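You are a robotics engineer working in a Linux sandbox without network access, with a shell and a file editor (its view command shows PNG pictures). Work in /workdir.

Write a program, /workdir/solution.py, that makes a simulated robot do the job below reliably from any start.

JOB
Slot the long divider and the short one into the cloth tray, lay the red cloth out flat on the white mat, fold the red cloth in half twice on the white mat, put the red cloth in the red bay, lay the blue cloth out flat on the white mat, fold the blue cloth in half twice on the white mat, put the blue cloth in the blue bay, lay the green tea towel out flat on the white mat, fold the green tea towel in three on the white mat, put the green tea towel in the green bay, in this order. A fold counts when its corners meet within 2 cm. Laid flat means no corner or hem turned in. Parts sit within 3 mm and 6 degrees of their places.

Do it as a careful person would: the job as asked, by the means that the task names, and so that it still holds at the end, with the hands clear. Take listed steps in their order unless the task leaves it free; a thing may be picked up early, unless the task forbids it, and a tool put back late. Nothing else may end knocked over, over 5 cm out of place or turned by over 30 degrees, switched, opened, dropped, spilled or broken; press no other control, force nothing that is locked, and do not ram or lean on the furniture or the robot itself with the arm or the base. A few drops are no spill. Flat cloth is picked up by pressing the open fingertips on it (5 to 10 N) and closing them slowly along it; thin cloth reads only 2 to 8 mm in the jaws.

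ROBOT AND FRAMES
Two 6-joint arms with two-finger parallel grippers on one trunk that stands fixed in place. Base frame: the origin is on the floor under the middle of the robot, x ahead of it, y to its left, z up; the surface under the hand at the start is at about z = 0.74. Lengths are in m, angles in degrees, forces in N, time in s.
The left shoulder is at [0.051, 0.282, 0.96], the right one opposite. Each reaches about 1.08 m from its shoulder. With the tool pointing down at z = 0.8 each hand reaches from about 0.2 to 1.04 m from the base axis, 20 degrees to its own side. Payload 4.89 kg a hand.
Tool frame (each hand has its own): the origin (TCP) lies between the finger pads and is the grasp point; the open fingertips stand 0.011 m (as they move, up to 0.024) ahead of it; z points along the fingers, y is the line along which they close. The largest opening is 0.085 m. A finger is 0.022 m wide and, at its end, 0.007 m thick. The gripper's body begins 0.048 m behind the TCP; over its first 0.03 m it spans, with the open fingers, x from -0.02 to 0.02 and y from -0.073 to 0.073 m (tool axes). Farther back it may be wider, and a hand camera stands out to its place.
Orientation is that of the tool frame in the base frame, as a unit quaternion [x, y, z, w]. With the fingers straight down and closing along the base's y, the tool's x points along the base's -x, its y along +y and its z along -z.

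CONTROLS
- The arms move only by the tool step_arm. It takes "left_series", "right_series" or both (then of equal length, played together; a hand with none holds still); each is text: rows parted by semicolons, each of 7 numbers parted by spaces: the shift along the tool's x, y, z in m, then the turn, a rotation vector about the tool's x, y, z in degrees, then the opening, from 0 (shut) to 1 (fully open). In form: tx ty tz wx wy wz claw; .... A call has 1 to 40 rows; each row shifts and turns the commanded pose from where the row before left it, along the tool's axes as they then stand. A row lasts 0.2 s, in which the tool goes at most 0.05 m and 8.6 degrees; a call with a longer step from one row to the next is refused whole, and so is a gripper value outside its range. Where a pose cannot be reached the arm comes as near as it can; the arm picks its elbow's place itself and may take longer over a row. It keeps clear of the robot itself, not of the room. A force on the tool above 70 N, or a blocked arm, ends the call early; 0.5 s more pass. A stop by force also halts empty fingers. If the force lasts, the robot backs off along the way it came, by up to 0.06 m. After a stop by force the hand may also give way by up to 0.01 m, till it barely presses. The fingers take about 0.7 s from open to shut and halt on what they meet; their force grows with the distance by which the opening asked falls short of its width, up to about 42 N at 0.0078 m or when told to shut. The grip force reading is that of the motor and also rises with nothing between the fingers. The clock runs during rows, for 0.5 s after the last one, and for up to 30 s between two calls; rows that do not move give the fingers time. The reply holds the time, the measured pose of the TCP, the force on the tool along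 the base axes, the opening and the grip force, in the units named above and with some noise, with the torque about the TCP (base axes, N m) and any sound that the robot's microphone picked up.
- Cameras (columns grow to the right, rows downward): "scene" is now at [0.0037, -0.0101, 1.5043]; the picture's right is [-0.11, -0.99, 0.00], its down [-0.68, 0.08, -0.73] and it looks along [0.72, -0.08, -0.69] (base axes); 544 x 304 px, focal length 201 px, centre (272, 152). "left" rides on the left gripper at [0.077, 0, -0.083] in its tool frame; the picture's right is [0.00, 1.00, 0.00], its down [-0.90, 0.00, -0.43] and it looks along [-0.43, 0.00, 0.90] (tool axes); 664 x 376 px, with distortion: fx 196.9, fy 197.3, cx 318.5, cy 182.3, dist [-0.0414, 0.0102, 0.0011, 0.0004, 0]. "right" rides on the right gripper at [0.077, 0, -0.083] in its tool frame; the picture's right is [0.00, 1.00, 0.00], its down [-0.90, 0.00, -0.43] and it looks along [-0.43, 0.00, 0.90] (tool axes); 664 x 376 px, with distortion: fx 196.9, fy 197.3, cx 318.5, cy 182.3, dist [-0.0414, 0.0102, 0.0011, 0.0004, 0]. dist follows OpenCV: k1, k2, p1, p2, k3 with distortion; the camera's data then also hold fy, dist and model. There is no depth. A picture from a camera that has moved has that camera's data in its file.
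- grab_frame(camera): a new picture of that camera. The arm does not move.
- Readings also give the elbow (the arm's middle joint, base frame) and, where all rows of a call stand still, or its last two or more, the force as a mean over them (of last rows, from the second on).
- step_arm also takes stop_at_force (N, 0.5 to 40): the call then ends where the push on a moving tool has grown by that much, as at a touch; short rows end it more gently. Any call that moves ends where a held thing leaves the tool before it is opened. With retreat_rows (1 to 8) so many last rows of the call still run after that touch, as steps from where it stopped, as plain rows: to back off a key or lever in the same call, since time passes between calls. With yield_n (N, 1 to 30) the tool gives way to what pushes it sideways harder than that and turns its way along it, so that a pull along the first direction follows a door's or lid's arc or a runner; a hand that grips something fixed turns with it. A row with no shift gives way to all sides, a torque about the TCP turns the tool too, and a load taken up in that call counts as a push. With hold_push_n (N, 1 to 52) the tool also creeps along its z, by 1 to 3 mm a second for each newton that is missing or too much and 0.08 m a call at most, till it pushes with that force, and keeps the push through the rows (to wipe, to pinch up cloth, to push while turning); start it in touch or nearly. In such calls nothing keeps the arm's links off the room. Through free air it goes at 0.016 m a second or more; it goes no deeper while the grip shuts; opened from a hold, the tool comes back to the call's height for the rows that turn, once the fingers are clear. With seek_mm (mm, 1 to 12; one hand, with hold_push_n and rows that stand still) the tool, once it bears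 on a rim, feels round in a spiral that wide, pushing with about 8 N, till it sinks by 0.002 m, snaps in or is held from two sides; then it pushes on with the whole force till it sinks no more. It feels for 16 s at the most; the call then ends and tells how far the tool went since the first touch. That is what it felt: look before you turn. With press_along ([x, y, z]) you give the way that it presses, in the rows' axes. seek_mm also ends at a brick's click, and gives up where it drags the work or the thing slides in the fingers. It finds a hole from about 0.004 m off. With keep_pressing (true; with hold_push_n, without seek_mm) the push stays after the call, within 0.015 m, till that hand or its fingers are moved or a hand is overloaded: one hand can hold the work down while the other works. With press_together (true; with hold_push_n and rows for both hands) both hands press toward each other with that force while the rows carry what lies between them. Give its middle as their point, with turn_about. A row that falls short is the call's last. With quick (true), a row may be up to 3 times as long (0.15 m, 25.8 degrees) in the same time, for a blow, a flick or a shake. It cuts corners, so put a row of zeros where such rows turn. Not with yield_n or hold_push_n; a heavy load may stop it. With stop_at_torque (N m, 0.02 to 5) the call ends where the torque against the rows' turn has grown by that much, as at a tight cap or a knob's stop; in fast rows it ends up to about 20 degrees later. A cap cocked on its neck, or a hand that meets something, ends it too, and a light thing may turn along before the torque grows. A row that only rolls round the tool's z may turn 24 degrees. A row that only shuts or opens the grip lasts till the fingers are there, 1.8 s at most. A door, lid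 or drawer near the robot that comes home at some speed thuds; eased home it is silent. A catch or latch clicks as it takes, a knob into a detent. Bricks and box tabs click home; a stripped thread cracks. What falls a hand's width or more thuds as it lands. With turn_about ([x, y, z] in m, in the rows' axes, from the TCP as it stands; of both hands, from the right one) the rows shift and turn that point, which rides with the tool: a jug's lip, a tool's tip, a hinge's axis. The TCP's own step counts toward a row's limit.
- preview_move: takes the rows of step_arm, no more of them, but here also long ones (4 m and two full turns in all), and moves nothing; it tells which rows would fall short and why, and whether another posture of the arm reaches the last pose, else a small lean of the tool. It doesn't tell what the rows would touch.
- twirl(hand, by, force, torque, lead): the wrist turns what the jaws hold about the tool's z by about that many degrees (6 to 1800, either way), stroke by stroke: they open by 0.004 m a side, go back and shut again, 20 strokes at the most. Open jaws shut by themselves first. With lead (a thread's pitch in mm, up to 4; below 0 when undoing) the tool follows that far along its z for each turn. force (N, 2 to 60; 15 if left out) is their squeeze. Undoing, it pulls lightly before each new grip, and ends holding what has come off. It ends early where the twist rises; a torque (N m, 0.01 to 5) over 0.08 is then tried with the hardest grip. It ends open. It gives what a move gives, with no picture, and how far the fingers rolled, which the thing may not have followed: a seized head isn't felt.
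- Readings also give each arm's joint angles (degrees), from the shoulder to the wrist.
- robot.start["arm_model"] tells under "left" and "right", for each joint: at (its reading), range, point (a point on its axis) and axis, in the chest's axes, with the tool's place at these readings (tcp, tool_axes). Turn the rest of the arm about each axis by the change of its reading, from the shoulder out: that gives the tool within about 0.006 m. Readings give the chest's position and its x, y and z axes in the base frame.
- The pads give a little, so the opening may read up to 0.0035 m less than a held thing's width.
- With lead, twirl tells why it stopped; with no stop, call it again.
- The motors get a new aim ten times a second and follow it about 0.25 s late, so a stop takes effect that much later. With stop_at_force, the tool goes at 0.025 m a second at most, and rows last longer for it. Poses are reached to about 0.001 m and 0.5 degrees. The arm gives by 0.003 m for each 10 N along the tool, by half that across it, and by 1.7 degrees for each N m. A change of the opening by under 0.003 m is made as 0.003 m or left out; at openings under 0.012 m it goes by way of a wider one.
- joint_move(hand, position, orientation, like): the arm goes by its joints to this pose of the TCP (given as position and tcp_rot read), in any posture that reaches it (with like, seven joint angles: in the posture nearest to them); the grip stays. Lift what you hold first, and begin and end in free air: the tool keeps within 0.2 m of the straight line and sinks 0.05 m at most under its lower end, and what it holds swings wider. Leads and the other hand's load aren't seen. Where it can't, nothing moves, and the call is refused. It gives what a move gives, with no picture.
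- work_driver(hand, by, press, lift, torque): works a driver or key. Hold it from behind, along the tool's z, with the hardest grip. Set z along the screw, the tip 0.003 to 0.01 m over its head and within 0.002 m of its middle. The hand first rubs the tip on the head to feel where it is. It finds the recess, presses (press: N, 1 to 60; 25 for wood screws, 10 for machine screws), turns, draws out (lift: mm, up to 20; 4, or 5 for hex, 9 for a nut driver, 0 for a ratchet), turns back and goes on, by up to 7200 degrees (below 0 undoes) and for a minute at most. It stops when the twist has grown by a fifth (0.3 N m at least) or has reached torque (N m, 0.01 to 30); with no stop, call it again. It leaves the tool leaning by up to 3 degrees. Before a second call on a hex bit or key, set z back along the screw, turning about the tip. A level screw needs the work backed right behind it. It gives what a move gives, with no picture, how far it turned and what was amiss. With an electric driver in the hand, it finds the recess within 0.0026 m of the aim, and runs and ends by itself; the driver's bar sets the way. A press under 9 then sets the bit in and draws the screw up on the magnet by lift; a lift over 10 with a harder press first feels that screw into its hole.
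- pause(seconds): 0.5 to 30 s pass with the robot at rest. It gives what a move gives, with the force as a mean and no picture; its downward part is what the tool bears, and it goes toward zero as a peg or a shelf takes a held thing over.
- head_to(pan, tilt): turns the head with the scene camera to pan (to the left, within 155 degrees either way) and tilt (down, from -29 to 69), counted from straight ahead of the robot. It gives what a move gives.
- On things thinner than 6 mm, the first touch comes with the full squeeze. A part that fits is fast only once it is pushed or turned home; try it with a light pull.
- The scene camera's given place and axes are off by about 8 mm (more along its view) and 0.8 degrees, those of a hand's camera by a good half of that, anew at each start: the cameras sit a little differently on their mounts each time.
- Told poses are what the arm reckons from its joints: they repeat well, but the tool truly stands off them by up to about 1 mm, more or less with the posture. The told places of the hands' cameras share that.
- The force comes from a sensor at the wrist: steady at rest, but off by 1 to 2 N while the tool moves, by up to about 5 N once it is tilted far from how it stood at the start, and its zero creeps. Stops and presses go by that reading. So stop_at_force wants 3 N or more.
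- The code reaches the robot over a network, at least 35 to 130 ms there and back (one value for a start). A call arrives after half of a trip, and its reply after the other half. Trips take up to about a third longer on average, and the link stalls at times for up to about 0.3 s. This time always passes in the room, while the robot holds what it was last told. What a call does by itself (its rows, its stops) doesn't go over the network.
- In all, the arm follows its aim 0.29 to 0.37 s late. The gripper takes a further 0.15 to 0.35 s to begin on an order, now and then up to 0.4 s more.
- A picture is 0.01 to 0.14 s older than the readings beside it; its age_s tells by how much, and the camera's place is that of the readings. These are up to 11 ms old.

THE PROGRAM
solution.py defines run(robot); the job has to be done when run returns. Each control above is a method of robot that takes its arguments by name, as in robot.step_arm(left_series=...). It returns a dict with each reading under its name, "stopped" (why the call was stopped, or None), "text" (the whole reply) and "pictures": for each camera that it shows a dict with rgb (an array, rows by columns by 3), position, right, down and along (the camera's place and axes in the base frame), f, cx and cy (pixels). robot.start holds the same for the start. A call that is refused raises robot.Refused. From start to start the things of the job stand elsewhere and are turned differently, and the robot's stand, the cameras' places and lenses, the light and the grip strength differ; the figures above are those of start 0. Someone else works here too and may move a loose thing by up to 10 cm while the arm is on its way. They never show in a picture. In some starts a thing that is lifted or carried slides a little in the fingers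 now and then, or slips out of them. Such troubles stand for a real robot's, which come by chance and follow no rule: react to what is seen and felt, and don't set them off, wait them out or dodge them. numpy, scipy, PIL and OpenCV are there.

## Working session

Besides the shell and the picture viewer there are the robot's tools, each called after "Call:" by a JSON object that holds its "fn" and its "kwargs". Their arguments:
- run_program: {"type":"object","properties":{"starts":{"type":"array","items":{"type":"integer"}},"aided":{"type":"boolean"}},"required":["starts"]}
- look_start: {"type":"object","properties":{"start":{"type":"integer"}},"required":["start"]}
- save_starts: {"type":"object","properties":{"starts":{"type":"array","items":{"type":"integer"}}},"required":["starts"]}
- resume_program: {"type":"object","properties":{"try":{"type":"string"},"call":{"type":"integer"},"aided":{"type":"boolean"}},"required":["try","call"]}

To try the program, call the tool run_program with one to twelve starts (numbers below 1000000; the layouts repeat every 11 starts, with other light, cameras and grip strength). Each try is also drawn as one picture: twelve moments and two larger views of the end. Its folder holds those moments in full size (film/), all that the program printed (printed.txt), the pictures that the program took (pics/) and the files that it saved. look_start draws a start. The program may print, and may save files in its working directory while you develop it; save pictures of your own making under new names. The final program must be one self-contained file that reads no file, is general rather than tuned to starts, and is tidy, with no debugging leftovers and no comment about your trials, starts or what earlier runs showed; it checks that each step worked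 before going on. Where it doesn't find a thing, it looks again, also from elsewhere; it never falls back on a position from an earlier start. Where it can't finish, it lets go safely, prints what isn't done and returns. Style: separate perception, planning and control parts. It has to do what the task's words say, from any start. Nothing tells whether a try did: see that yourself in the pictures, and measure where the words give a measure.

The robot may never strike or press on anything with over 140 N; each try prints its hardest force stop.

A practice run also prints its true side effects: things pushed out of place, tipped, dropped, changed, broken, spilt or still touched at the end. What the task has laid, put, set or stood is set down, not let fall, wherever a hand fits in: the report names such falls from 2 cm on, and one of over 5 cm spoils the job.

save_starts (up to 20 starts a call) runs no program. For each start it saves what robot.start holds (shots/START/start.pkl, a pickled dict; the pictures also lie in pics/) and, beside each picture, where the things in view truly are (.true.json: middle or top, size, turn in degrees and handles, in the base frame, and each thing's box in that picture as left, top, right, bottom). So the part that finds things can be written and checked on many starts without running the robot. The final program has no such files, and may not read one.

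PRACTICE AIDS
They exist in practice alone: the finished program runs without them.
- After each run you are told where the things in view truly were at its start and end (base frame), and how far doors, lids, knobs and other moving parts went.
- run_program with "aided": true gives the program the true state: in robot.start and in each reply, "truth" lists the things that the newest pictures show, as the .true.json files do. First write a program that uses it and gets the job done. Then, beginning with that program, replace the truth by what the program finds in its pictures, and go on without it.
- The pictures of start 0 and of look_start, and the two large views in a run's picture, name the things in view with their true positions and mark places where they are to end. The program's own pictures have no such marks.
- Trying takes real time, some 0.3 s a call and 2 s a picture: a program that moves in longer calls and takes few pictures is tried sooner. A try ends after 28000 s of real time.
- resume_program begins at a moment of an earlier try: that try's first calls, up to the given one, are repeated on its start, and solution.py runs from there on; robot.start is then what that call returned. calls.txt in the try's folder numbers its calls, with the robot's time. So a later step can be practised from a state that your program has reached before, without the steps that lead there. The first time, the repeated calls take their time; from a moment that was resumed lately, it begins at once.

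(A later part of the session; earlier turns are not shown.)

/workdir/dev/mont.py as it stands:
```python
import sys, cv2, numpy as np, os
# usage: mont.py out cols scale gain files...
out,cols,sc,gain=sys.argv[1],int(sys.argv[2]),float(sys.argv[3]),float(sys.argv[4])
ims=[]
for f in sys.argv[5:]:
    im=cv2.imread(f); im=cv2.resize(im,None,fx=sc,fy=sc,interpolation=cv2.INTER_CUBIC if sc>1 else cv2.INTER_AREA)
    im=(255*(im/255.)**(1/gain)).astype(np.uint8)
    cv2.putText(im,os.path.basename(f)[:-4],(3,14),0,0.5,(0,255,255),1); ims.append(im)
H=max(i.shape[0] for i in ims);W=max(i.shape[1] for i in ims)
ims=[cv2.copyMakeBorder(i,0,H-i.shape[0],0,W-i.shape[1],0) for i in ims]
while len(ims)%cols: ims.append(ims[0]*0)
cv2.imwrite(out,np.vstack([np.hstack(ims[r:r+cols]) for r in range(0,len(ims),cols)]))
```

View /workdir/v/a.png

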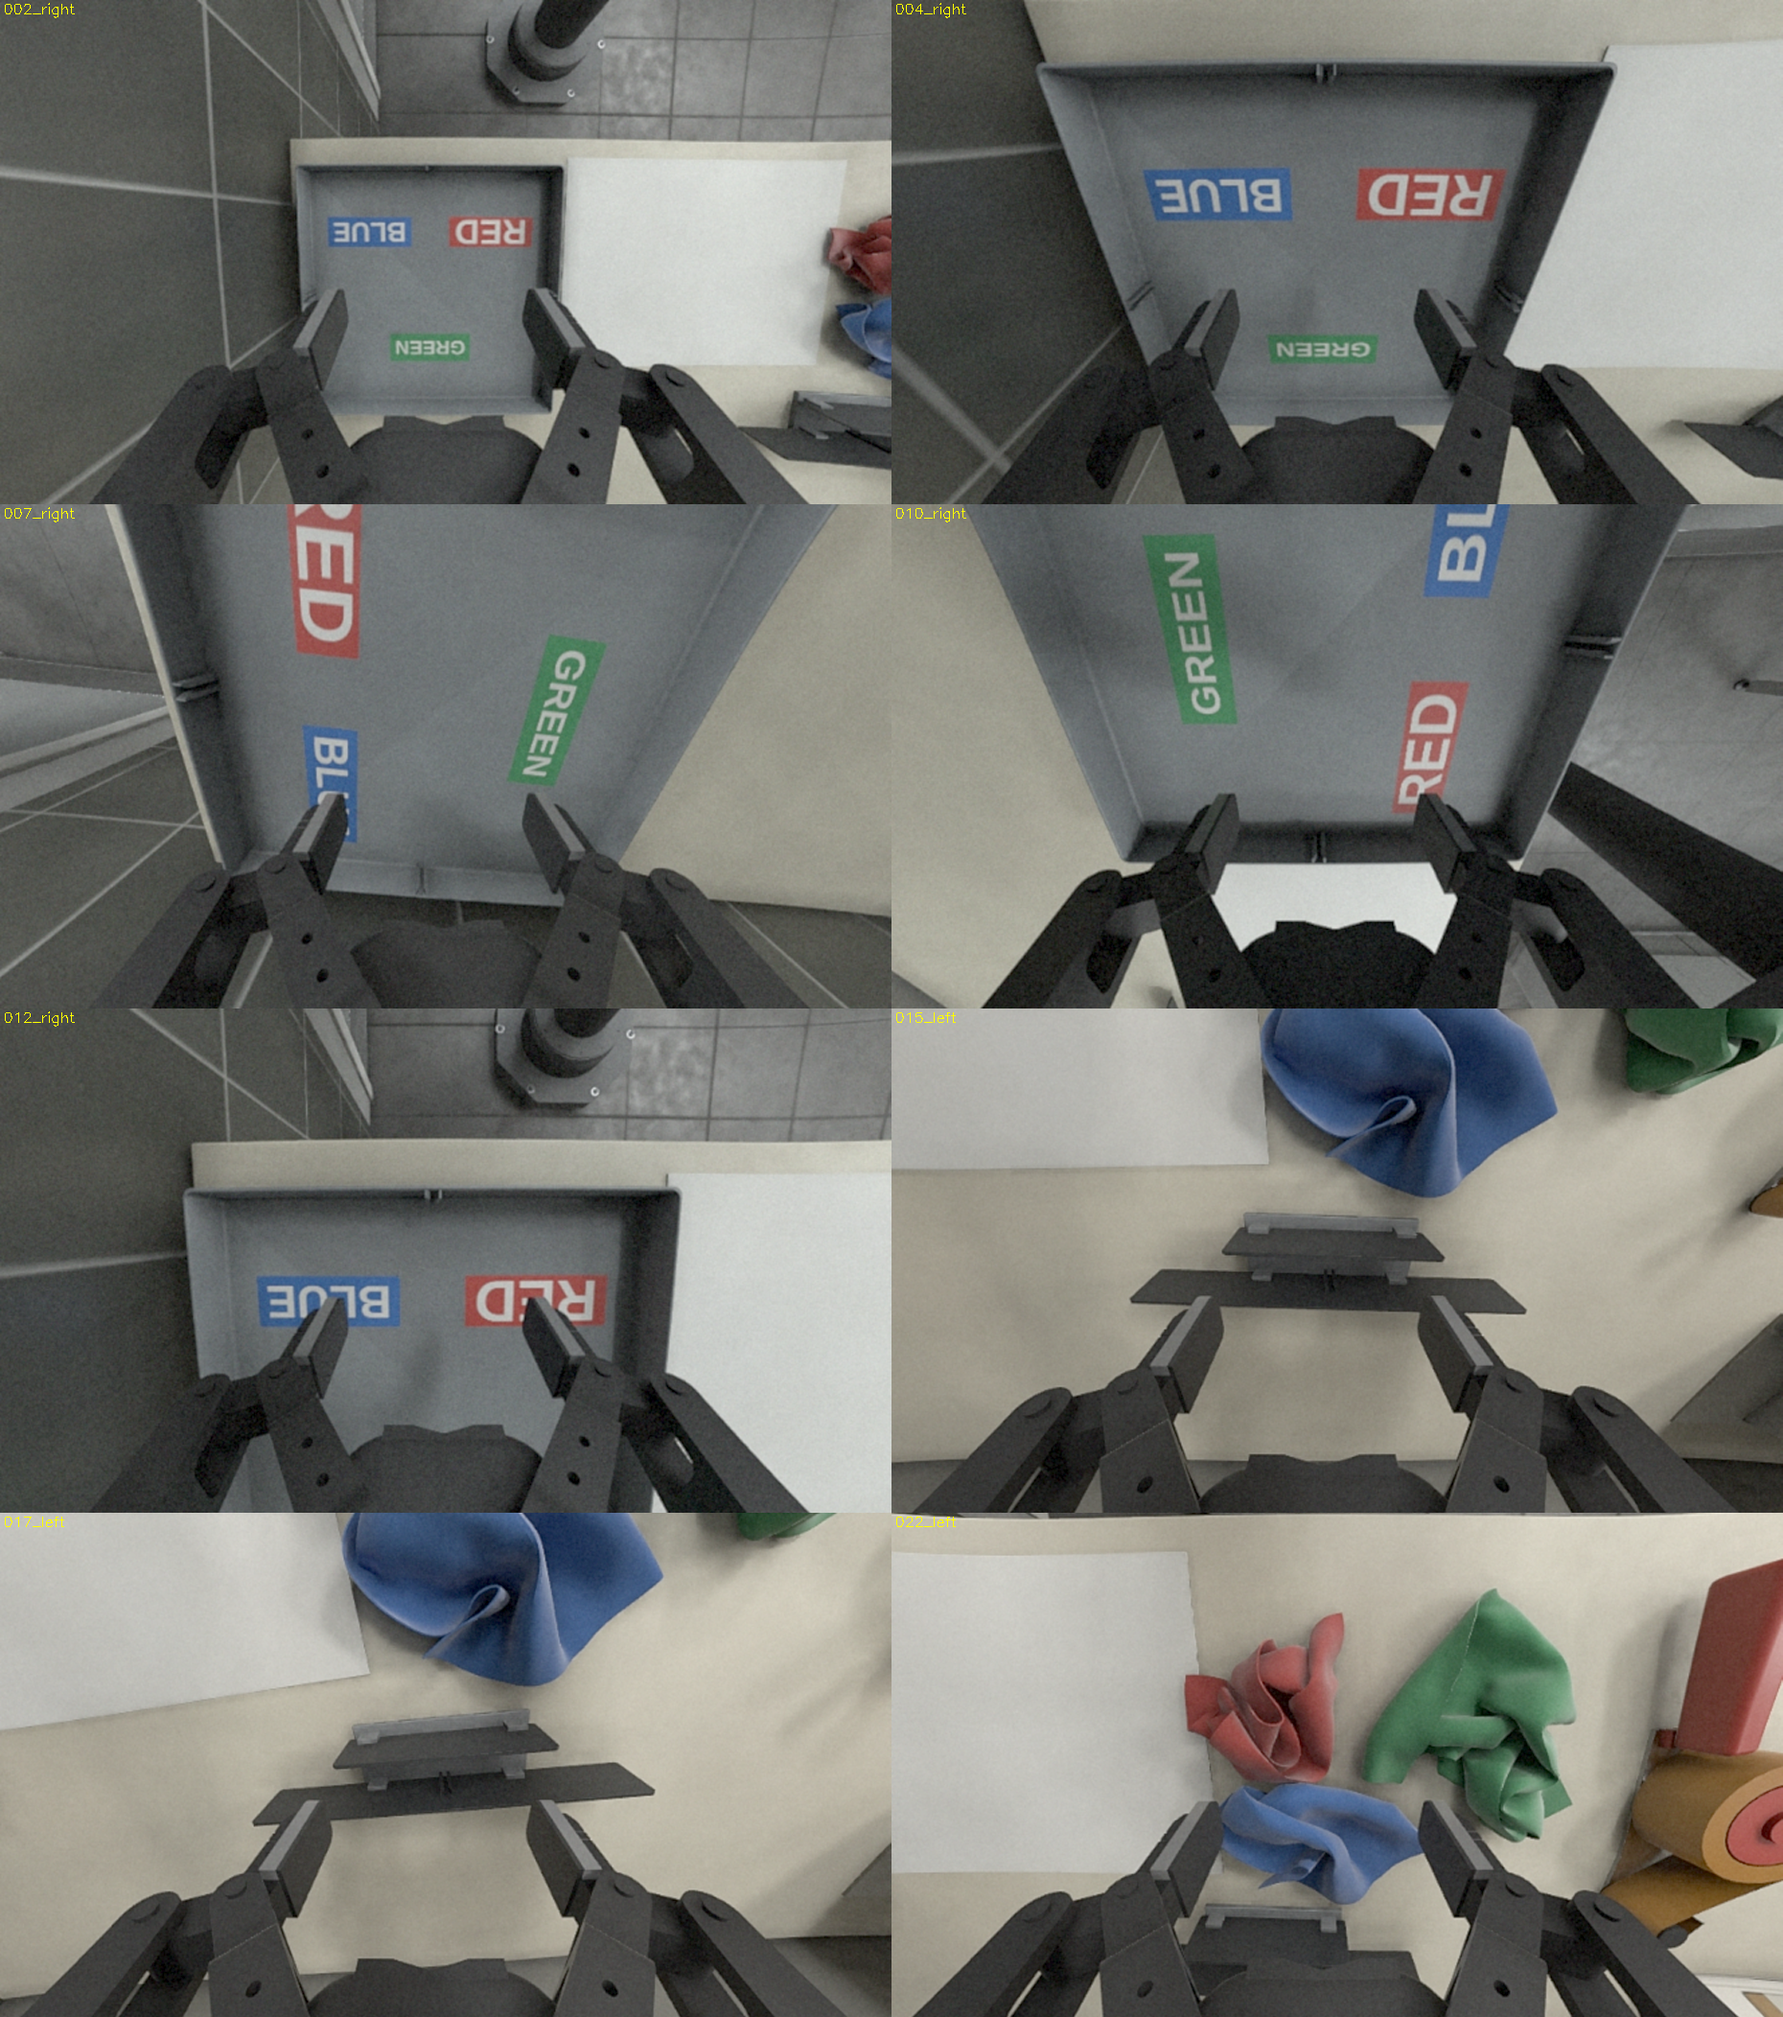

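```bash
cd /workdir; cat > dev/kin.py <<'EOF'
import numpy as np
from scipy.spatial.transform import Rotation as Rot
def rodrigues(a,t):
    K=np.array([[0,-a[2],a[1]],[a[2],0,-a[0]],[-a[1],a[0],0]])
    return np.eye(3)+np.sin(t)*K+(1-np.cos(t))*K@K
class ArmModel:
    LIVE=[0,1,3,4,5,6]
    def __init__(s,m,chest):
        i=s.LIVE
        s.q0=np.radians(m['at'])[i]; s.lim=np.radians(m['range'])[i]
        s.pt=np.array(m['point'])[i]+chest; s.ax=np.array(m['axis'])[i]; s.ax/=np.linalg.norm(s.ax,axis=1)[:,None]
        s.tcp=np.array(m['tcp'])+chest; s.R=Rot.from_matrix(np.array(m['tool_axes']).T).as_matrix()
    def fk(s,q):
        R=np.eye(3); t=np.zeros(3); P=[];A=[]
        for k in range(6):
            P.append(R@s.pt[k]+t); A.append(R@s.ax[k])
            Q=rodrigues(s.ax[k],q[k]-s.q0[k]); t=t+R@(s.pt[k]-Q@s.pt[k]); R=R@Q
        return R@s.tcp+t,R@s.R,np.array(P),np.array(A)
    def ik(s,p,R,q):
        q=q.copy()
        for it in range(60):
            a,B,P,A=s.fk(q)
            e=np.r_[p-a,0.3*Rot.from_matrix(R@B.T).as_rotvec()]
            if np.linalg.norm(e)<2e-5: return q
            J=np.vstack([np.cross(A,a-P).T,0.3*A.T])
            dq=J.T@np.linalg.solve(J@J.T+1e-5*np.eye(6),e)
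            q=np.clip(q+dq*min(1,0.3/np.abs(dq).max()),s.lim[:,0],s.lim[:,1])
        return None
EOF
cat > dev/t1.py <<'EOF'
import sys; sys.path.insert(0,'dev')
import pickle,json,cv2, numpy as np
from kin import *
np.set_printoptions(precision=4,suppress=True)
s=pickle.load(open('shots/5/start.pkl','rb'))
A=ArmModel(s['arm_model']['right'],np.array(s['chest position']))
c=json.load(open('runs/002_start5/pics/007_right.json'))
Rc=np.array([c['right'],c['down'],c['along']]).T
c0=s['pictures']['right']; R0=Rot.from_quat(s['right_tcp_rot']).as_matrix()
Rtc=R0.T@np.array([c0['right'],c0['down'],c0['along']]).T; ptc=R0.T@(c0['position']-s['right_position'])
R=Rc@Rtc.T; p=np.array(c['position'])-R@ptc
q=A.ik(p,Rot.from_matrix(R).as_matrix(),A.q0); print(p,np.degrees(q)); print(A.fk(q)[2])
def ray(c,u,v):
    K=np.array([[c['f'],0,c['cx']],[0,c.get('fy',c['f']),c['cy']],[0,0,1]])
    x=cv2.undistortPoints(np.array([[[u,v]]],float),K,np.array(c.get('dist',[0]*5),float))[0,0]
    return np.array(c['position']),np.array(c['right'])*x[0]+np.array(c['down'])*x[1]+np.array(c['along'])
def onz(c,u,v,z):
    o,d=ray(c,u,v); return o+d*(z-o[2])/d[2]
k=1860/1807/1.4
c=json.load(open('runs/002_start5/pics/012_right.json'))
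print('table corner',onz(c,195*k,(1158-1022)*k,0.74),'edge',onz(c,800*k,(1158-1022)*k,0.74))
print('wall foot',onz(c,377*k,(1120-1022)*k,0.0),onz(c,374*k,(1030-1022)*k,0.0))
c=json.load(open('runs/002_start5/pics/002_right.json'))
print('wall foot',onz(c,385*k,110*k,0.0),onz(c,381*k,10*k,0.0))
c=json.load(open('runs/002_start5/pics/015_left.json'))
print('table back',onz(c,(1340-903)*k,(1478-1022)*k,0.74),onz(c,(930-903)*k,(1483-1022)*k,0.74))
for i in range(11):
    s=pickle.load(open(f'shots/{i}/start.pkl','rb'))
    out=[]
    for h in ['left','right']:
        c0=s['pictures'][h]; R0=Rot.from_quat(s[h+'_tcp_rot']).as_matrix()
        out+= [R0.T@(c0['position']-s[h+'_position']), R0.T@c0['along'],c0['f'],c0['cx'],c0['cy']]
    print(i,*out,s['pictures']['scene']['f'],s['pictures']['scene']['position'], s['arm_model']['left']['point'][0], s['chest position'])
EOF
python3 dev/t1.py
```

```text
[ 0.7666 -0.4786  0.8334] [-15.6233  39.0682  84.1482 123.3721  90.0199  67.4247]
[[ 0.0599 -0.4199  0.9599]
 [ 0.0971 -0.287   0.9599]
 [ 0.3197 -0.4853  1.2899]
 [ 0.6356 -0.5736  1.0752]
 [ 0.6698 -0.4513  1.0752]
 [ 0.7663 -0.4783  0.9754]]
table corner [ 0.5725 -0.6217  0.74  ] edge [ 0.5725 -0.1853  0.74  ]
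wall foot [ 0.2187 -0.6401  0.    ] [-0.0731 -0.6467  0.    ]
wall foot [ 0.2379 -0.6412  0.    ] [-0.1393 -0.6543  0.    ]
table back [1.3068 0.1531 0.74  ] [ 1.3246 -0.4863  0.74  ]
0 [ 0.0778  0.0007 -0.0837] [-0.4293  0.0012  0.9032] 196.9 318.5 182.3 [ 0.0767  0.001  -0.0823] [-0.4293  0.001   0.9032] 196.9 318.5 182.3 201.3 [ 0.0037 -0.0101  1.5043] [0.06, 0.42, 0.0] [-0.0, -0.0001, 0.96]
1 [ 0.0751  0.0005 -0.084 ] [-0.4314  0.0001  0.9022] 196.9 318.5 182.3 [ 0.0764 -0.0007 -0.0815] [-0.4315  0.0005  0.902 ] 196.9 318.5 182.3 248.5 [ 0.0006 -0.0129  1.4997] [0.06, 0.42, 0.0] [0.0001, 0.0, 0.9599]
2 [ 0.078   0.0012 -0.0842] [-0.4304 -0.0002  0.9026] 196.9 318.5 182.3 [ 0.0764  0.0008 -0.0819] [-0.4308  0.0002  0.9024] 196.9 318.5 182.3 197.2 [ 0.0029 -0.0123  1.5034] [0.06, 0.42, 0.0] [-0.0, 0.0, 0.96]
3 [ 0.0783  0.0008 -0.084 ] [-0.43    0.0001  0.9029] 196.9 318.5 182.3 [ 0.0765  0.0008 -0.0819] [-0.4303  0.0006  0.9026] 196.9 318.5 182.3 190.7 [ 0.003  -0.0102  1.503 ] [0.06, 0.42, 0.0] [-0.0001, -0.0, 0.96]
4 [ 0.0766  0.0015 -0.0838] [-0.4312 -0.      0.9022] 196.9 318.5 182.3 [ 0.076   0.0002 -0.0821] [-0.4323 -0.0001  0.9018] 196.9 318.5 182.3 201.8 [0.0037 0.0028 1.5033] [0.06, 0.42, 0.0] [0.0, -0.0002, 0.9599]
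5 [ 0.0765 -0.0014 -0.0838] [-0.4297 -0.0007  0.903 ] 196.9 318.5 182.3 [ 0.0776 -0.0002 -0.0818] [-0.4309 -0.0006  0.9024] 196.9 318.5 182.3 234.6 [ 0.0038 -0.0041  1.5035] [0.06, 0.42, 0.0] [-0.0001, 0.0001, 0.9599]
6 [ 0.0757 -0.0002 -0.0836] [-0.4305 -0.0008  0.9026] 196.9 318.5 182.3 [ 0.0774 -0.0008 -0.0822] [-0.4311 -0.0001  0.9023] 196.9 318.5 182.3 194.7 [ 0.0017 -0.015   1.5022] [0.06, 0.42, 0.0] [0.0001, -0.0001, 0.9599]
7 [ 0.0778  0.0015 -0.0839] [-0.4313 -0.0005  0.9022] 196.9 318.5 182.3 [ 0.0764  0.0004 -0.0819] [-0.4303  0.0004  0.9026] 196.9 318.5 182.3 208.1 [ 0.0046 -0.006   1.5054] [0.06, 0.42, 0.0] [-0.0001, 0.0001, 0.9597]
8 [ 0.0777 -0.0008 -0.0836] [-0.4298 -0.0003  0.9029] 196.9 318.5 182.3 [ 0.0777  0.0003 -0.0822] [-0.4297 -0.0005  0.903 ] 196.9 318.5 182.3 183.4 [0.0038 0.0043 1.5036] [0.06, 0.42, 0.0] [0.0, 0.0, 0.96]
9 [ 0.0769  0.0015 -0.0839] [-0.4302 -0.0014  0.9027] 196.9 318.5 182.3 [ 0.0769 -0.     -0.0817] [-0.4294 -0.0014  0.9031] 196.9 318.5 182.3 186.3 [-0.0023 -0.0334  1.5039] [0.06, 0.42, 0.0] [0.0001, 0.0, 0.96]
10 [ 0.0753  0.     -0.0839] [-0.4303 -0.0001  0.9027] 196.9 318.5 182.3 [ 0.0766 -0.0011 -0.0823] [-0.4294  0.0005  0.9031] 196.9 318.5 182.3 220.3 [ 0.0025 -0.0118  1.5026] [0.06, 0.42, 0.0] [-0.0001, 0.0, 0.9598]
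```

```bash
cd /workdir; cat > dev/base0.py <<'EOF'
import time, pickle
import numpy as np, cv2
from scipy.spatial.transform import Rotation as Rot
np.set_printoptions(precision=3,suppress=True,linewidth=200)
def down(yaw=0.0, pitch=0.0, roll=0.0):
    R0=np.diag([-1.0,1,-1])
    return Rot.from_euler('ZYX',[yaw,-pitch,roll],degrees=True).as_matrix()@R0

class Bot:
    def __init__(s,robot):
        s.r=robot; s.last=dict(robot.start); s.grip={h:(1.0 if robot.start[h+'_opening']>0.08 else 0.0) for h in('left','right')}
        s.n=0; s.t0=time.time()
    def pose(s,h):
        return np.array(s.last[h+'_position']),Rot.from_quat(s.last[h+'_tcp_rot']).as_matrix()
    def truth(s,name):
        for t in s.last['truth']:
            if t['name'].startswith(name): return t
    def call(s,name,**k):
        t=time.time(); c=s.last['clock']
        r=getattr(s.r,name)(**k); s.n+=1
        if name!='preview_move':
            s.last={**s.last,**r}
        print(f'[{s.n}] {name} real {time.time()-t:.1f}s clock {c}->{s.last["clock"]} stopped={r.get("stopped")}',
           *[f"{h[0]}:{np.array(s.last[h+'_position'])} o={s.last[h+'_opening']} F={s.last[h+'_force']}" for h in ('left','right') if h+'_series' in k],flush=True)
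        return r
    def rows(s,h,way,n=None,step=0.045,ang=8.0):
        p,R=s.pose(h); out=[]
        for w in way:
            q,Q,g=w[:3]
            q=p if q is None else np.array(q,float); Q=R if Q is None else Q; g=s.grip[h] if g is None else g
            rv=Rot.from_matrix(R.T@Q).as_rotvec(degrees=True)
            m=(w[3] if len(w)>3 else None) or n or max(1,int(np.ceil(max(np.linalg.norm(q-p)/step,np.linalg.norm(rv)/ang))))
            d=(q-p)/m; g0=s.grip[h]
            for i in range(m):
                out.append([*(R.T@d),*(rv/m),g0+(g-g0)*(i+1)/m]); R=R@Rot.from_rotvec(rv/m,degrees=True).as_matrix()
            p=q; s.grip[h]=g
        return out
    def fmt(s,rows): return '; '.join(' '.join(f'{v:.5f}' for v in r) for r in rows)
    def go(s,h,way,n=None,step=0.045,**k):
        rows=s.rows(h,way,n,step)
        for i in range(0,len(rows),40):
            r=s.call('step_arm',**{h+'_series':s.fmt(rows[i:i+40])},**k)
        return r
    def go2(s,wl,wr,step=0.045,**k):
        a=s.rows('left',wl,None,step); b=s.rows('right',wr,None,step)
        n=max(len(a),len(b))
        a+=[[0]*6+[s.grip['left']]]*(n-len(a)); b+=[[0]*6+[s.grip['right']]]*(n-len(b))
        for i in range(0,n,40):
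            r=s.call('step_arm',left_series=s.fmt(a[i:i+40]),right_series=s.fmt(b[i:i+40]),**k)
        return r
    def grab(s,c):
        return s.call('grab_frame',camera=c)
    def show(s,name):
        t=s.truth(name)
        if t is None: print('   no truth',name); return
        c=np.array(t['own_corners']); print('   ',name,'open',t['lies_open'],'corners',c.tolist(),'sides',np.linalg.norm(c-np.roll(c,-1,0),axis=1),'top',t['top_z'],flush=True)
    def pinch(s,h,xy,R,op=0.4,z=0.742,push=7):
        s.go(h,[([xy[0],xy[1],z+0.09],R,op),([xy[0],xy[1],z+0.035],R,op)])
        s.go(h,[([xy[0],xy[1],z+0.010],R,op,5)],stop_at_force=4)
        s.go(h,[(None,None,0.0,8),(None,None,0.0,2)],hold_push_n=push)
EOF
cat dev/base0.py > solution.py; cat >> solution.py <<'EOF'

def run(robot):
    b=Bot(robot)
    N='red cloth'
    mat=np.array(b.truth('white mat')['top']); my=mat[1]
    t=b.truth(N); c=np.array(t['own_corners'][2]); m=np.array(t['centre'])
    d=(m-c)[:2]; d/=np.linalg.norm(d)
    b.go('right',[([0.45,my-0.25,1.0],down(40,45),1)])
    b.pinch('left',c[:2]+0.018*d,down(0))
    print(b.last['text']); b.grab('left'); b.show(N)
    p,_=b.pose('left')
    b.go('left',[(p+[0,0,0.05],None,0)],step=0.01); b.show(N); b.grab('left')
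    b.go('left',[([0.74,my,1.12],None,0)],step=0.03); b.show(N)
    b.grab('right'); b.grab('scene'); b.grab('left'); b.show(N)
    b.call('pause',seconds=2); b.show(N)
    b.go('left',[([0.74,my-0.15,1.08],None,0),([0.74,my-0.15,1.03],None,0),([0.74,my+0.1,0.79],None,0),([0.74,my+0.15,0.775],None,0)],step=0.025); b.show(N)
    b.grab('right')
    b.go('left',[(None,None,0.5,3),([0.74,my+0.15,0.85],None,0.5),([0.70,my,0.95],down(0,-15),1)]); b.show(N)
    b.grab('left'); b.grab('right')
    b.call('pause',seconds=2); b.show(N)
    b.call('pause',seconds=2); b.show(N)
    print('total',time.time()-b.t0, time.time())
EOF
```

```text
(no output)
```

Call:
{"fn": "run_program", "kwargs": {"starts": [2,4,6], "aided": true}}

```text
start 2: the program ran to its end; ended at 27 s after 19 calls; force stops 0; side effects: none; picture: runs/003_start2/film.png
truly, at the start (base frame, m): long divider middle [1.031, 0.042, 0.771], turned -63.0 degrees; short divider middle [0.992, 0.022, 0.771], turned -63.0 degrees; red cloth middle [0.696, 0.089, 0.758], its own corners [[0.679, 0.156, 0.741], [0.662, 0.058, 0.741], [0.71, -0.012, 0.743], [0.782, 0.037, 0.743]], 29% lying open; white mat top [0.74, -0.18, 0.742], turned -90.0 degrees; red bay top [0.692, -0.47, 0.744], turned -90.0 degrees; blue cloth middle [0.811, 0.104, 0.759], its own corners [[0.837, 0.093, 0.741], [0.747, 0.033, 0.741], [0.911, 0.165, 0.741], [0.812, 0.191, 0.741]], 33% lying open; blue bay top [0.692, -0.63, 0.744], turned -90.0 degrees; green tea towel middle [0.708, 0.274, 0.757], its own corners [[0.766, 0.348, 0.751], [0.744, 0.271, 0.741], [0.687, 0.19, 0.745], [0.659, 0.314, 0.741]], 21% lying open; green bay top [0.851, -0.55, 0.744], turned -90.0 degrees; red tape gun middle [0.764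, 0.454, 0.769], turned 10.0 degrees; divider stand middle [1.011, 0.032, 0.751], turned -63.0 degrees; cloth tray middle [0.77, -0.55, 0.757], turned -90.0 degrees
truly, at the end (base frame, m): long divider middle [1.031, 0.042, 0.771], turned -63.0 degrees; short divider middle [0.992, 0.022, 0.771], turned -63.0 degrees; red cloth middle [0.711, -0.145, 0.759], its own corners [[0.797, -0.131, 0.743], [0.627, -0.114, 0.745], [0.659, -0.179, 0.743], [0.738, -0.227, 0.743]], 32% lying open; white mat top [0.74, -0.18, 0.742], turned -90.0 degrees; red bay top [0.692, -0.47, 0.744], turned -90.0 degrees; blue cloth middle [0.812, 0.103, 0.758], its own corners [[0.837, 0.093, 0.741], [0.754, 0.021, 0.741], [0.91, 0.167, 0.741], [0.812, 0.191, 0.741]], 34% lying open; blue bay top [0.692, -0.63, 0.744], turned -90.0 degrees; green tea towel middle [0.708, 0.274, 0.757], its own corners [[0.766, 0.348, 0.751], [0.744, 0.271, 0.741], [0.687, 0.19, 0.745], [0.659, 0.314, 0.741]], 21% lying open; green bay top [0.851, -0.55, 0.744], turned -90.0 degrees; divider stand middle [1.011, 0.032, 0.751], turned -63.0 degrees; cloth tray middle [0.77, -0.55, 0.757], turned -90.0 degrees
.68, 0.154, 0.741], [0.656, 0.055, 0.741], [0.714, -0.002, 0.743], [0.783, 0.036, 0.743]] sides [0.102 0.081 0.079 0.157] top 0.792
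[6] step_arm real 5.4s clock 9.5->11.5 stopped=None l:[0.707 0.006 0.816] o=0.0031 F=[0.3, 0.4, -0.3]
    red cloth open 0.31 corners [[0.68, 0.154, 0.741], [0.652, 0.047, 0.741], [0.714, -0.006, 0.789], [0.785, 0.023, 0.743]] sides [0.111 0.095 0.089 0.168] top 0.814
[7] grab_frame real 1.3s clock 11.5->11.5 stopped=None
[8] step_arm real 7.4s clock 11.5->14.0 stopped=None l:[ 0.73  -0.127  1.035] o=0.0031 F=[0.4, -0.2, -0.5]
    red cloth open 0.12 corners [[0.777, -0.128, 0.762], [0.632, -0.12, 0.817], [0.736, -0.139, 1.005], [0.72, -0.147, 0.939]] sides [0.155 0.216 0.068 0.187] top 1.032
[9] grab_frame real 1.8s clock 14.0->14.0 stopped=None
[10] grab_frame real 0.6s clock 14.0->14.0 stopped=None
[11] grab_frame real 0.9s clock 14.0->14.0 stopped=None
    red cloth open 0.13 corners [[0.798, -0.12, 0.767], [0.642, -0.112, 0.813], [0.736, -0.139, 1.005], [0.716, -0.135, 0.94]] sides [0.163 0.215 0.068 0.192] top 1.032
[12] pause real 6.0s clock 14.0->16.8 stopped=None
    red cloth open 0.11 corners [[0.791, -0.129, 0.765], [0.641, -0.11, 0.814], [0.736, -0.139, 1.005], [0.718, -0.137, 0.939]] sides [0.159 0.215 0.068 0.189] top 1.032
[13] step_arm real 2.4s clock 16.8->17.7 stopped=None l:[ 0.73  -0.129  1.035] o=0.0031 F=[0.6, -0.2, -0.4]
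    red cloth open 0.12 corners [[0.79, -0.132, 0.764], [0.64, -0.116, 0.814], [0.736, -0.141, 1.005], [0.718, -0.141, 0.939]] sides [0.159 0.215 0.068 0.189] top 1.032
[14] grab_frame real 0.9s clock 17.7->17.7 stopped=None
[15] step_arm real 5.0s clock 17.7->21.9 stopped=None l:[ 0.708 -0.144  0.926] o=0.0768 F=[0.7, -0.1, -0.1]
    red cloth open 0.32 corners [[0.797, -0.131, 0.743], [0.627, -0.114, 0.745], [0.659, -0.179, 0.743], [0.738, -0.227, 0.743]] sides [0.171 0.072 0.092 0.113] top 0.797
[16] grab_frame real 0.9s clock 21.9->21.9 stopped=None
[17] grab_frame real 0.9s clock 21.9->21.9 stopped=None
[18] pause real 1.4s clock 21.9->24.7 stopped=None
    red cloth open 0.32 corners [[0.797, -0.131, 0.743], [0.627, -0.114, 0.745], [0.659, -0.179, 0.743], [0.738, -0.227, 0.743]] sides [0.171 0.072 0.092 0.113] top 0.797
[19] pause real 1.4s clock 24.7->27.3 stopped=None
    red cloth open 0.32 corners [[0.797, -0.131, 0.743], [0.627, -0.114, 0.745], [0.659, -0.179, 0.743], [0.738, -0.227, 0.743]] sides [0.171 0.072 0.092 0.113] top 0.797
total 53.59566307067871 1798142092.1427147

start 4: the program ran to its end; ended at 34 s after 19 calls; force stops 0; side effects: none; picture: runs/003_start4/film.png
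truly, at the start (base frame, m): long divider middle [0.964, 0.29, 0.765], turned -94.0 degrees; short divider middle [1.058, 0.19, 0.771], turned -108.0 degrees; red cloth middle [0.724, 0.211, 0.756], its own corners [[0.654, 0.31, 0.741], [0.669, 0.197, 0.744], [0.707, 0.13, 0.743], [0.776, 0.168, 0.741]], 29% lying open; white mat top [0.74, -0.03, 0.742], turned -90.0 degrees; red bay top [0.692, -0.32, 0.744], turned -90.0 degrees; blue cloth middle [0.834, 0.261, 0.757], its own corners [[0.847, 0.238, 0.741], [0.8, 0.185, 0.749], [0.885, 0.293, 0.766], [0.883, 0.297, 0.741]], 18% lying open; blue bay top [0.692, -0.48, 0.744], turned -90.0 degrees; green tea towel middle [0.668, 0.404, 0.755], its own corners [[0.723, 0.518, 0.741], [0.706, 0.408, 0.741], [0.713, 0.331, 0.745], [0.593, 0.381, 0.741]], 30% lying open; green bay top [0.851, -0.4, 0.744], turned -90.0 degrees; red tape gun middle [0.764, 0.604, 0.769], turned 10.0 degrees; cloth tray middle [0.77, -0.4, 0.757], turned -90.0 degrees
truly, at the end (base frame, m): long divider middle [0.964, 0.29, 0.765], turned -94.0 degrees; short divider middle [1.058, 0.19, 0.771], turned -108.0 degrees; red cloth middle [0.753, -0.073, 0.762], its own corners [[0.732, 0.013, 0.743], [0.708, -0.078, 0.755], [0.679, -0.101, 0.743], [0.737, -0.059, 0.743]], 22% lying open; white mat top [0.74, -0.03, 0.742], turned -90.0 degrees; red bay top [0.692, -0.32, 0.744], turned -90.0 degrees; blue cloth middle [0.834, 0.261, 0.757], its own corners [[0.847, 0.238, 0.741], [0.799, 0.185, 0.75], [0.885, 0.293, 0.765], [0.883, 0.297, 0.741]], 18% lying open; blue bay top [0.692, -0.48, 0.744], turned -90.0 degrees; green tea towel middle [0.668, 0.404, 0.755], its own corners [[0.723, 0.518, 0.741], [0.706, 0.408, 0.741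], [0.713, 0.331, 0.745], [0.593, 0.381, 0.741]], 30% lying open; green bay top [0.851, -0.4, 0.744], turned -90.0 degrees; cloth tray middle [0.77, -0.4, 0.757], turned -90.0 degrees
ners [[0.645, 0.301, 0.741], [0.666, 0.197, 0.744], [0.708, 0.145, 0.744], [0.776, 0.168, 0.742]] sides [0.106 0.067 0.072 0.187] top 0.786
[6] step_arm real 5.1s clock 15.2->17.1 stopped=None l:[0.711 0.147 0.817] o=0.0032 F=[-0.8, -0.8, -0.1]
    red cloth open 0.33 corners [[0.645, 0.301, 0.741], [0.666, 0.197, 0.744], [0.708, 0.146, 0.792], [0.777, 0.167, 0.742]] sides [0.106 0.082 0.088 0.188] top 0.803
[7] grab_frame real 0.9s clock 17.1->17.1 stopped=None
[8] step_arm real 7.5s clock 17.1->20.3 stopped=None l:[ 0.739 -0.03   1.12 ] o=0.0032 F=[-0.1, -0.4, -0.3]
    red cloth open 0.13 corners [[0.733, 0.02, 0.823], [0.734, -0.03, 0.952], [0.736, -0.031, 1.095], [0.746, -0.058, 0.89]] sides [0.138 0.143 0.207 0.104] top 1.106
[9] grab_frame real 2.0s clock 20.3->20.3 stopped=None
[10] grab_frame real 0.6s clock 20.3->20.3 stopped=None
[11] grab_frame real 0.9s clock 20.3->20.3 stopped=None
    red cloth open 0.13 corners [[0.733, 0.036, 0.825], [0.73, -0.024, 0.952], [0.735, -0.031, 1.095], [0.746, -0.031, 0.893]] sides [0.14  0.143 0.202 0.096] top 1.106
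[12] pause real 4.1s clock 20.3->23.1 stopped=None
    red cloth open 0.13 corners [[0.721, 0.023, 0.824], [0.732, -0.029, 0.952], [0.735, -0.031, 1.095], [0.748, -0.04, 0.89]] sides [0.139 0.143 0.206 0.095] top 1.106
[13] step_arm real 2.1s clock 23.1->24.2 stopped=None l:[ 0.738 -0.053  1.112] o=0.0032 F=[0.0, 0.0, -0.1]
    red cloth open 0.11 corners [[0.726, -0.005, 0.816], [0.733, -0.051, 0.945], [0.735, -0.054, 1.088], [0.743, -0.067, 0.884]] sides [0.137 0.143 0.205 0.094] top 1.099
[14] grab_frame real 0.8s clock 24.2->24.2 stopped=None
[15] step_arm real 5.1s clock 24.2->28.9 stopped=None l:[ 0.7  -0.03  0.95] o=0.0851 F=[0.0, -0.6, -0.4]
    red cloth open 0.22 corners [[0.732, 0.013, 0.743], [0.708, -0.078, 0.755], [0.679, -0.101, 0.743], [0.737, -0.059, 0.743]] sides [0.095 0.039 0.072 0.072] top 0.81
[16] grab_frame real 0.9s clock 28.9->28.9 stopped=None
[17] grab_frame real 0.7s clock 28.9->28.9 stopped=None
[18] pause real 1.3s clock 28.9->31.6 stopped=None
    red cloth open 0.22 corners [[0.732, 0.013, 0.743], [0.708, -0.078, 0.755], [0.679, -0.101, 0.743], [0.737, -0.059, 0.743]] sides [0.095 0.039 0.072 0.072] top 0.81
[19] pause real 1.3s clock 31.6->34.2 stopped=None
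    red cloth open 0.22 corners [[0.732, 0.013, 0.743], [0.708, -0.078, 0.755], [0.679, -0.101, 0.743], [0.737, -0.059, 0.743]] sides [0.095 0.039 0.072 0.072] top 0.81
total 65.90000653266907 1798142104.0336115

start 6: the program ran to its end; ended at 32 s after 19 calls; force stops 0; side effects: none; picture: runs/003_start6/film.png
truly, at the start (base frame, m): long divider middle [1.056, -0.154, 0.765], turned 84.0 degrees; short divider middle [0.937, 0.006, 0.771], turned -97.0 degrees; red cloth middle [0.71, -0.022, 0.757], its own corners [[0.688, 0.043, 0.741], [0.663, -0.018, 0.741], [0.669, -0.131, 0.743], [0.793, -0.049, 0.747]], 33% lying open; white mat top [0.74, -0.28, 0.742], turned -90.0 degrees; red bay top [0.692, -0.57, 0.744], turned -90.0 degrees; blue cloth middle [0.834, 0.011, 0.757], its own corners [[0.847, -0.012, 0.741], [0.799, -0.065, 0.75], [0.886, 0.043, 0.766], [0.883, 0.047, 0.741]], 18% lying open; blue bay top [0.692, -0.73, 0.744], turned -90.0 degrees; green tea towel middle [0.674, 0.149, 0.757], its own corners [[0.725, 0.248, 0.741], [0.712, 0.147, 0.741], [0.717, 0.071, 0.746], [0.559, 0.171, 0.739]], 30% lying open; green bay top [0.851, -0.65, 0.744], turned -90.0 degrees; cloth tray middle [0.77, -0.65, 0.757], turned -90.0 degrees; red tape gun middle [0.764, 0.354, 0.769], turned 10.0 degrees; divider stand middle [0.959, 0.004, 0.751], turned -97.0 degrees
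truly, at the end (base frame, m): long divider middle [1.056, -0.154, 0.765], turned 84.0 degrees; short divider middle [0.937, 0.006, 0.771], turned -97.0 degrees; red cloth middle [0.706, -0.126, 0.754], its own corners [[0.685, 0.031, 0.747], [0.662, -0.142, 0.746], [0.738, -0.277, 0.743], [0.788, -0.167, 0.743]], 41% lying open; white mat top [0.74, -0.28, 0.742], turned -90.0 degrees; red bay top [0.692, -0.57, 0.744], turned -90.0 degrees; blue cloth middle [0.834, 0.011, 0.757], its own corners [[0.847, -0.012, 0.741], [0.799, -0.065, 0.75], [0.885, 0.043, 0.765], [0.883, 0.047, 0.741]], 18% lying open; blue bay top [0.692, -0.73, 0.744], turned -90.0 degrees; green tea towel middle [0.672, 0.143, 0.756], its own corners [[0.725, 0.248, 0.741], [0.712, 0.147, 0.741], [0.711, 0.06, 0.742], [0.55, 0.159, 0.727]], 32% lying open; green bay top [0.851, -0.65, 0.744], turned -90.0 degrees; divider stand middle [0.959, 0.004, 0.751], turned -97.0 degrees; cloth tray middle [0.77, -0.65, 0.757], turned -90.0 degrees
 [[0.688, 0.043, 0.741], [0.665, -0.015, 0.742], [0.671, -0.116, 0.743], [0.793, -0.049, 0.747]] sides [0.062 0.101 0.139 0.14 ] top 0.792
[6] step_arm real 6.1s clock 14.3->16.4 stopped=None l:[ 0.676 -0.114  0.813] o=0.0029 F=[0.2, 0.2, -0.4]
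    red cloth open 0.33 corners [[0.688, 0.043, 0.741], [0.666, -0.015, 0.742], [0.67, -0.114, 0.789], [0.793, -0.05, 0.747]] sides [0.062 0.11  0.145 0.14 ] top 0.801
[7] grab_frame real 1.1s clock 16.4->16.4 stopped=None
[8] step_arm real 5.3s clock 16.4->18.4 stopped=None l:[ 0.706 -0.195  0.961] o=0.0029 F=[0.5, 0.2, -0.4]
    red cloth open 0.25 corners [[0.685, 0.031, 0.745], [0.663, -0.142, 0.743], [0.7, -0.196, 0.937], [0.764, -0.177, 0.743]] sides [0.174 0.205 0.205 0.223] top 0.949
[9] grab_frame real 1.9s clock 18.4->18.4 stopped=None
[10] grab_frame real 0.7s clock 18.4->18.4 stopped=None
[11] grab_frame real 1.0s clock 18.4->18.4 stopped=None
    red cloth open 0.25 corners [[0.685, 0.031, 0.746], [0.663, -0.142, 0.743], [0.7, -0.195, 0.936], [0.764, -0.177, 0.743]] sides [0.174 0.204 0.204 0.223] top 0.948
[12] pause real 4.0s clock 18.4->21.4 stopped=None
    red cloth open 0.25 corners [[0.685, 0.031, 0.746], [0.663, -0.142, 0.743], [0.7, -0.195, 0.936], [0.764, -0.177, 0.743]] sides [0.174 0.204 0.204 0.223] top 0.948
[13] step_arm real 1.6s clock 21.4->22.4 stopped=None l:[ 0.705 -0.196  0.962] o=0.0029 F=[-0.1, 0.8, 0.5]
    red cloth open 0.25 corners [[0.685, 0.031, 0.746], [0.663, -0.142, 0.743], [0.7, -0.197, 0.937], [0.764, -0.177, 0.743]] sides [0.174 0.205 0.205 0.223] top 0.949
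[14] grab_frame real 1.1s clock 22.4->22.4 stopped=None
[15] step_arm real 3.8s clock 22.4->26.0 stopped=None l:[ 0.726 -0.179  0.883] o=0.0595 F=[0.6, 0.0, 0.2]
    red cloth open 0.41 corners [[0.685, 0.031, 0.747], [0.662, -0.142, 0.746], [0.738, -0.277, 0.743], [0.788, -0.167, 0.743]] sides [0.175 0.155 0.121 0.223] top 0.778
[16] grab_frame real 1.0s clock 26.0->26.0 stopped=None
[17] grab_frame real 0.6s clock 26.0->26.0 stopped=None
[18] pause real 1.3s clock 26.0->28.9 stopped=None
    red cloth open 0.41 corners [[0.685, 0.031, 0.747], [0.662, -0.142, 0.746], [0.738, -0.277, 0.743], [0.788, -0.167, 0.743]] sides [0.175 0.155 0.121 0.223] top 0.778
[19] pause real 1.3s clock 28.9->31.5 stopped=None
    red cloth open 0.41 corners [[0.685, 0.031, 0.747], [0.662, -0.142, 0.746], [0.738, -0.277, 0.743], [0.788, -0.167, 0.743]] sides [0.175 0.155 0.121 0.223] top 0.778
total 61.80979776382446 1798142100.4834511
```

```bash
cd /workdir; ls runs; grep -h total runs/*/printed.txt; cut -c1-260 runs/*start2/printed.txt
```

```text
002_start5
003_start2
003_start4
003_start6
total 53.59566307067871 1798142092.1427147
total 65.90000653266907 1798142104.0336115
total 61.80979776382446 1798142100.4834511
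[1] step_arm real 1.4s clock 0.0->2.3 stopped=None r:[ 0.45  -0.43   1.001] o=0.0852 F=[2.4, 0.8, -1.3]
[2] step_arm real 1.9s clock 2.3->4.5 stopped=None l:[0.707 0.005 0.776] o=0.0341 F=[0.2, -0.4, 0.2]
[3] step_arm real 2.9s clock 4.5->6.0 stopped=stopped in row 4 (left hand): the force on the tool changed by as much as was asked; the commanded pose now lies on the row's line, as far along as the tool got l:[0.708 0.005 0.767] o=0.0341 F=[0.2, 0.1, 0.8]
[4] step_arm real 10.3s clock 6.0->9.5 stopped=None l:[0.708 0.008 0.769] o=0.0041 F=[-1.1, 8.0, 8.0]
clock: 9.5
left_position: [0.7083, 0.0084, 0.7695]
left_tcp_rot: [0.0, 1.0, 0.004, 0.002]
left_force: [-1.1, 8.0, 8.0]
left_mean force: [-0.35, 4.05, 8.29]
left_ft_torque: [0.21, 0.02, 0.03]
left_opening: 0.0041
left_grasp_force: 26.2
left_joint angles: [22.5, 50.9, 0.0, 72.5, 123.4, 90.5, 22.5]
left_elbow: [0.362, 0.2871, 1.2278]
right_position: [0.4502, -0.43, 1.0007]
right_tcp_rot: [-0.317, 0.868, 0.131, 0.359]
right_force: [2.0, 0.6, -1.3]
right_mean force: [2.26, 0.65, -1.3]
right_ft_torque: [0.04, 0.17, 0.13]
right_opening: 0.0852
right_grasp_force: 0.1
right_joint angles: [-52.8, -29.2, 0.0, 142.3, 110.1, 45.1, -94.2]
right_elbow: [-0.06, -0.2509, 1.3309]
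left joints allow a turn about the tool's z of: [190.0, -150.0]
chest position: [-0.0002, 0.0001, 0.96]
chest axes: [[1.0, 0.0, 0.0002], [0.0, 1.0, -0.0002], [-0.0002, 0.0002, 1.0]]
head pan, tilt: [-7.9, 43.9]
[5] grab_frame real 1.0s clock 9.5->9.5 stopped=None
    red cloth open 0.31 corners [[0.68, 0.154, 0.741], [0.656, 0.055, 0.741], [0.714, -0.002, 0.743], [0.783, 0.036, 0.743]] sides [0.102 0.081 0.079 0.157] top 0.792
[6] step_arm real 5.4s clock 9.5->11.5 stopped=None l:[0.707 0.006 0.816] o=0.0031 F=[0.3, 0.4, -0.3]
    red cloth open 0.31 corners [[0.68, 0.154, 0.741], [0.652, 0.047, 0.741], [0.714, -0.006, 0.789], [0.785, 0.023, 0.743]] sides [0.111 0.095 0.089 0.168] top 0.814
[7] grab_frame real 1.3s clock 11.5->11.5 stopped=None
[8] step_arm real 7.4s clock 11.5->14.0 stopped=None l:[ 0.73  -0.127  1.035] o=0.0031 F=[0.4, -0.2, -0.5]
    red cloth open 0.12 corners [[0.777, -0.128, 0.762], [0.632, -0.12, 0.817], [0.736, -0.139, 1.005], [0.72, -0.147, 0.939]] sides [0.155 0.216 0.068 0.187] top 1.032
[9] grab_frame real 1.8s clock 14.0->14.0 stopped=None
[10] grab_frame real 0.6s clock 14.0->14.0 stopped=None
[11] grab_frame real 0.9s clock 14.0->14.0 stopped=None
    red cloth open 0.13 corners [[0.798, -0.12, 0.767], [0.642, -0.112, 0.813], [0.736, -0.139, 1.005], [0.716, -0.135, 0.94]] sides [0.163 0.215 0.068 0.192] top 1.032
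[12] pause real 6.0s clock 14.0->16.8 stopped=None
    red cloth open 0.11 corners [[0.791, -0.129, 0.765], [0.641, -0.11, 0.814], [0.736, -0.139, 1.005], [0.718, -0.137, 0.939]] sides [0.159 0.215 0.068 0.189] top 1.032
[13] step_arm real 2.4s clock 16.8->17.7 stopped=None l:[ 0.73  -0.129  1.035] o=0.0031 F=[0.6, -0.2, -0.4]
    red cloth open 0.12 corners [[0.79, -0.132, 0.764], [0.64, -0.116, 0.814], [0.736, -0.141, 1.005], [0.718, -0.141, 0.939]] sides [0.159 0.215 0.068 0.189] top 1.032
[14] grab_frame real 0.9s clock 17.7->17.7 stopped=None
[15] step_arm real 5.0s clock 17.7->21.9 stopped=None l:[ 0.708 -0.144  0.926] o=0.0768 F=[0.7, -0.1, -0.1]
    red cloth open 0.32 corners [[0.797, -0.131, 0.743], [0.627, -0.114, 0.745], [0.659, -0.179, 0.743], [0.738, -0.227, 0.743]] sides [0.171 0.072 0.092 0.113] top 0.797
[16] grab_frame real 0.9s clock 21.9->21.9 stopped=None
[17] grab_frame real 0.9s clock 21.9->21.9 stopped=None
[18] pause real 1.4s clock 21.9->24.7 stopped=None
    red cloth open 0.32 corners [[0.797, -0.131, 0.743], [0.627, -0.114, 0.745], [0.659, -0.179, 0.743], [0.738, -0.227, 0.743]] sides [0.171 0.072 0.092 0.113] top 0.797
[19] pause real 1.4s clock 24.7->27.3 stopped=None
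    red cloth open 0.32 corners [[0.797, -0.131, 0.743], [0.627, -0.114, 0.745], [0.659, -0.179, 0.743], [0.738, -0.227, 0.743]] sides [0.171 0.072 0.092 0.113] top 0.797
total 53.59566307067871 1798142092.1427147
```

```bash
cd /workdir; ls runs/003_start2/pics/*.png runs/003_start4/pics/*.png | tr '\n' ' '; python3 dev/mont.py v/a.png 3 0.9 1.3 $(ls runs/003_start2/pics/*.png | tail -n +4 | grep -v scene | head -6) $(ls runs/003_start4/pics/*.png | tail -n +4 | grep -v scene| head -6)
```

```text
runs/003_start2/pics/000_left.png runs/003_start2/pics/000_right.png runs/003_start2/pics/000_scene.png runs/003_start2/pics/006_left.png runs/003_start2/pics/009_left.png runs/003_start2/pics/011_right.png runs/003_start2/pics/012_scene.png runs/003_start2/pics/013_left.png runs/003_start2/pics/016_right.png runs/003_start2/pics/019_left.png runs/003_start2/pics/020_right.png runs/003_start4/pics/000_left.png runs/003_start4/pics/000_right.png runs/003_start4/pics/000_scene.png runs/003_start4/pics/007_left.png runs/003_start4/pics/009_left.png runs/003_start4/pics/012_right.png runs/003_start4/pics/013_scene.png runs/003_start4/pics/014_left.png runs/003_start4/pics/017_right.png runs/003_start4/pics/020_left.png runs/003_start4/pics/021_right.png 
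```

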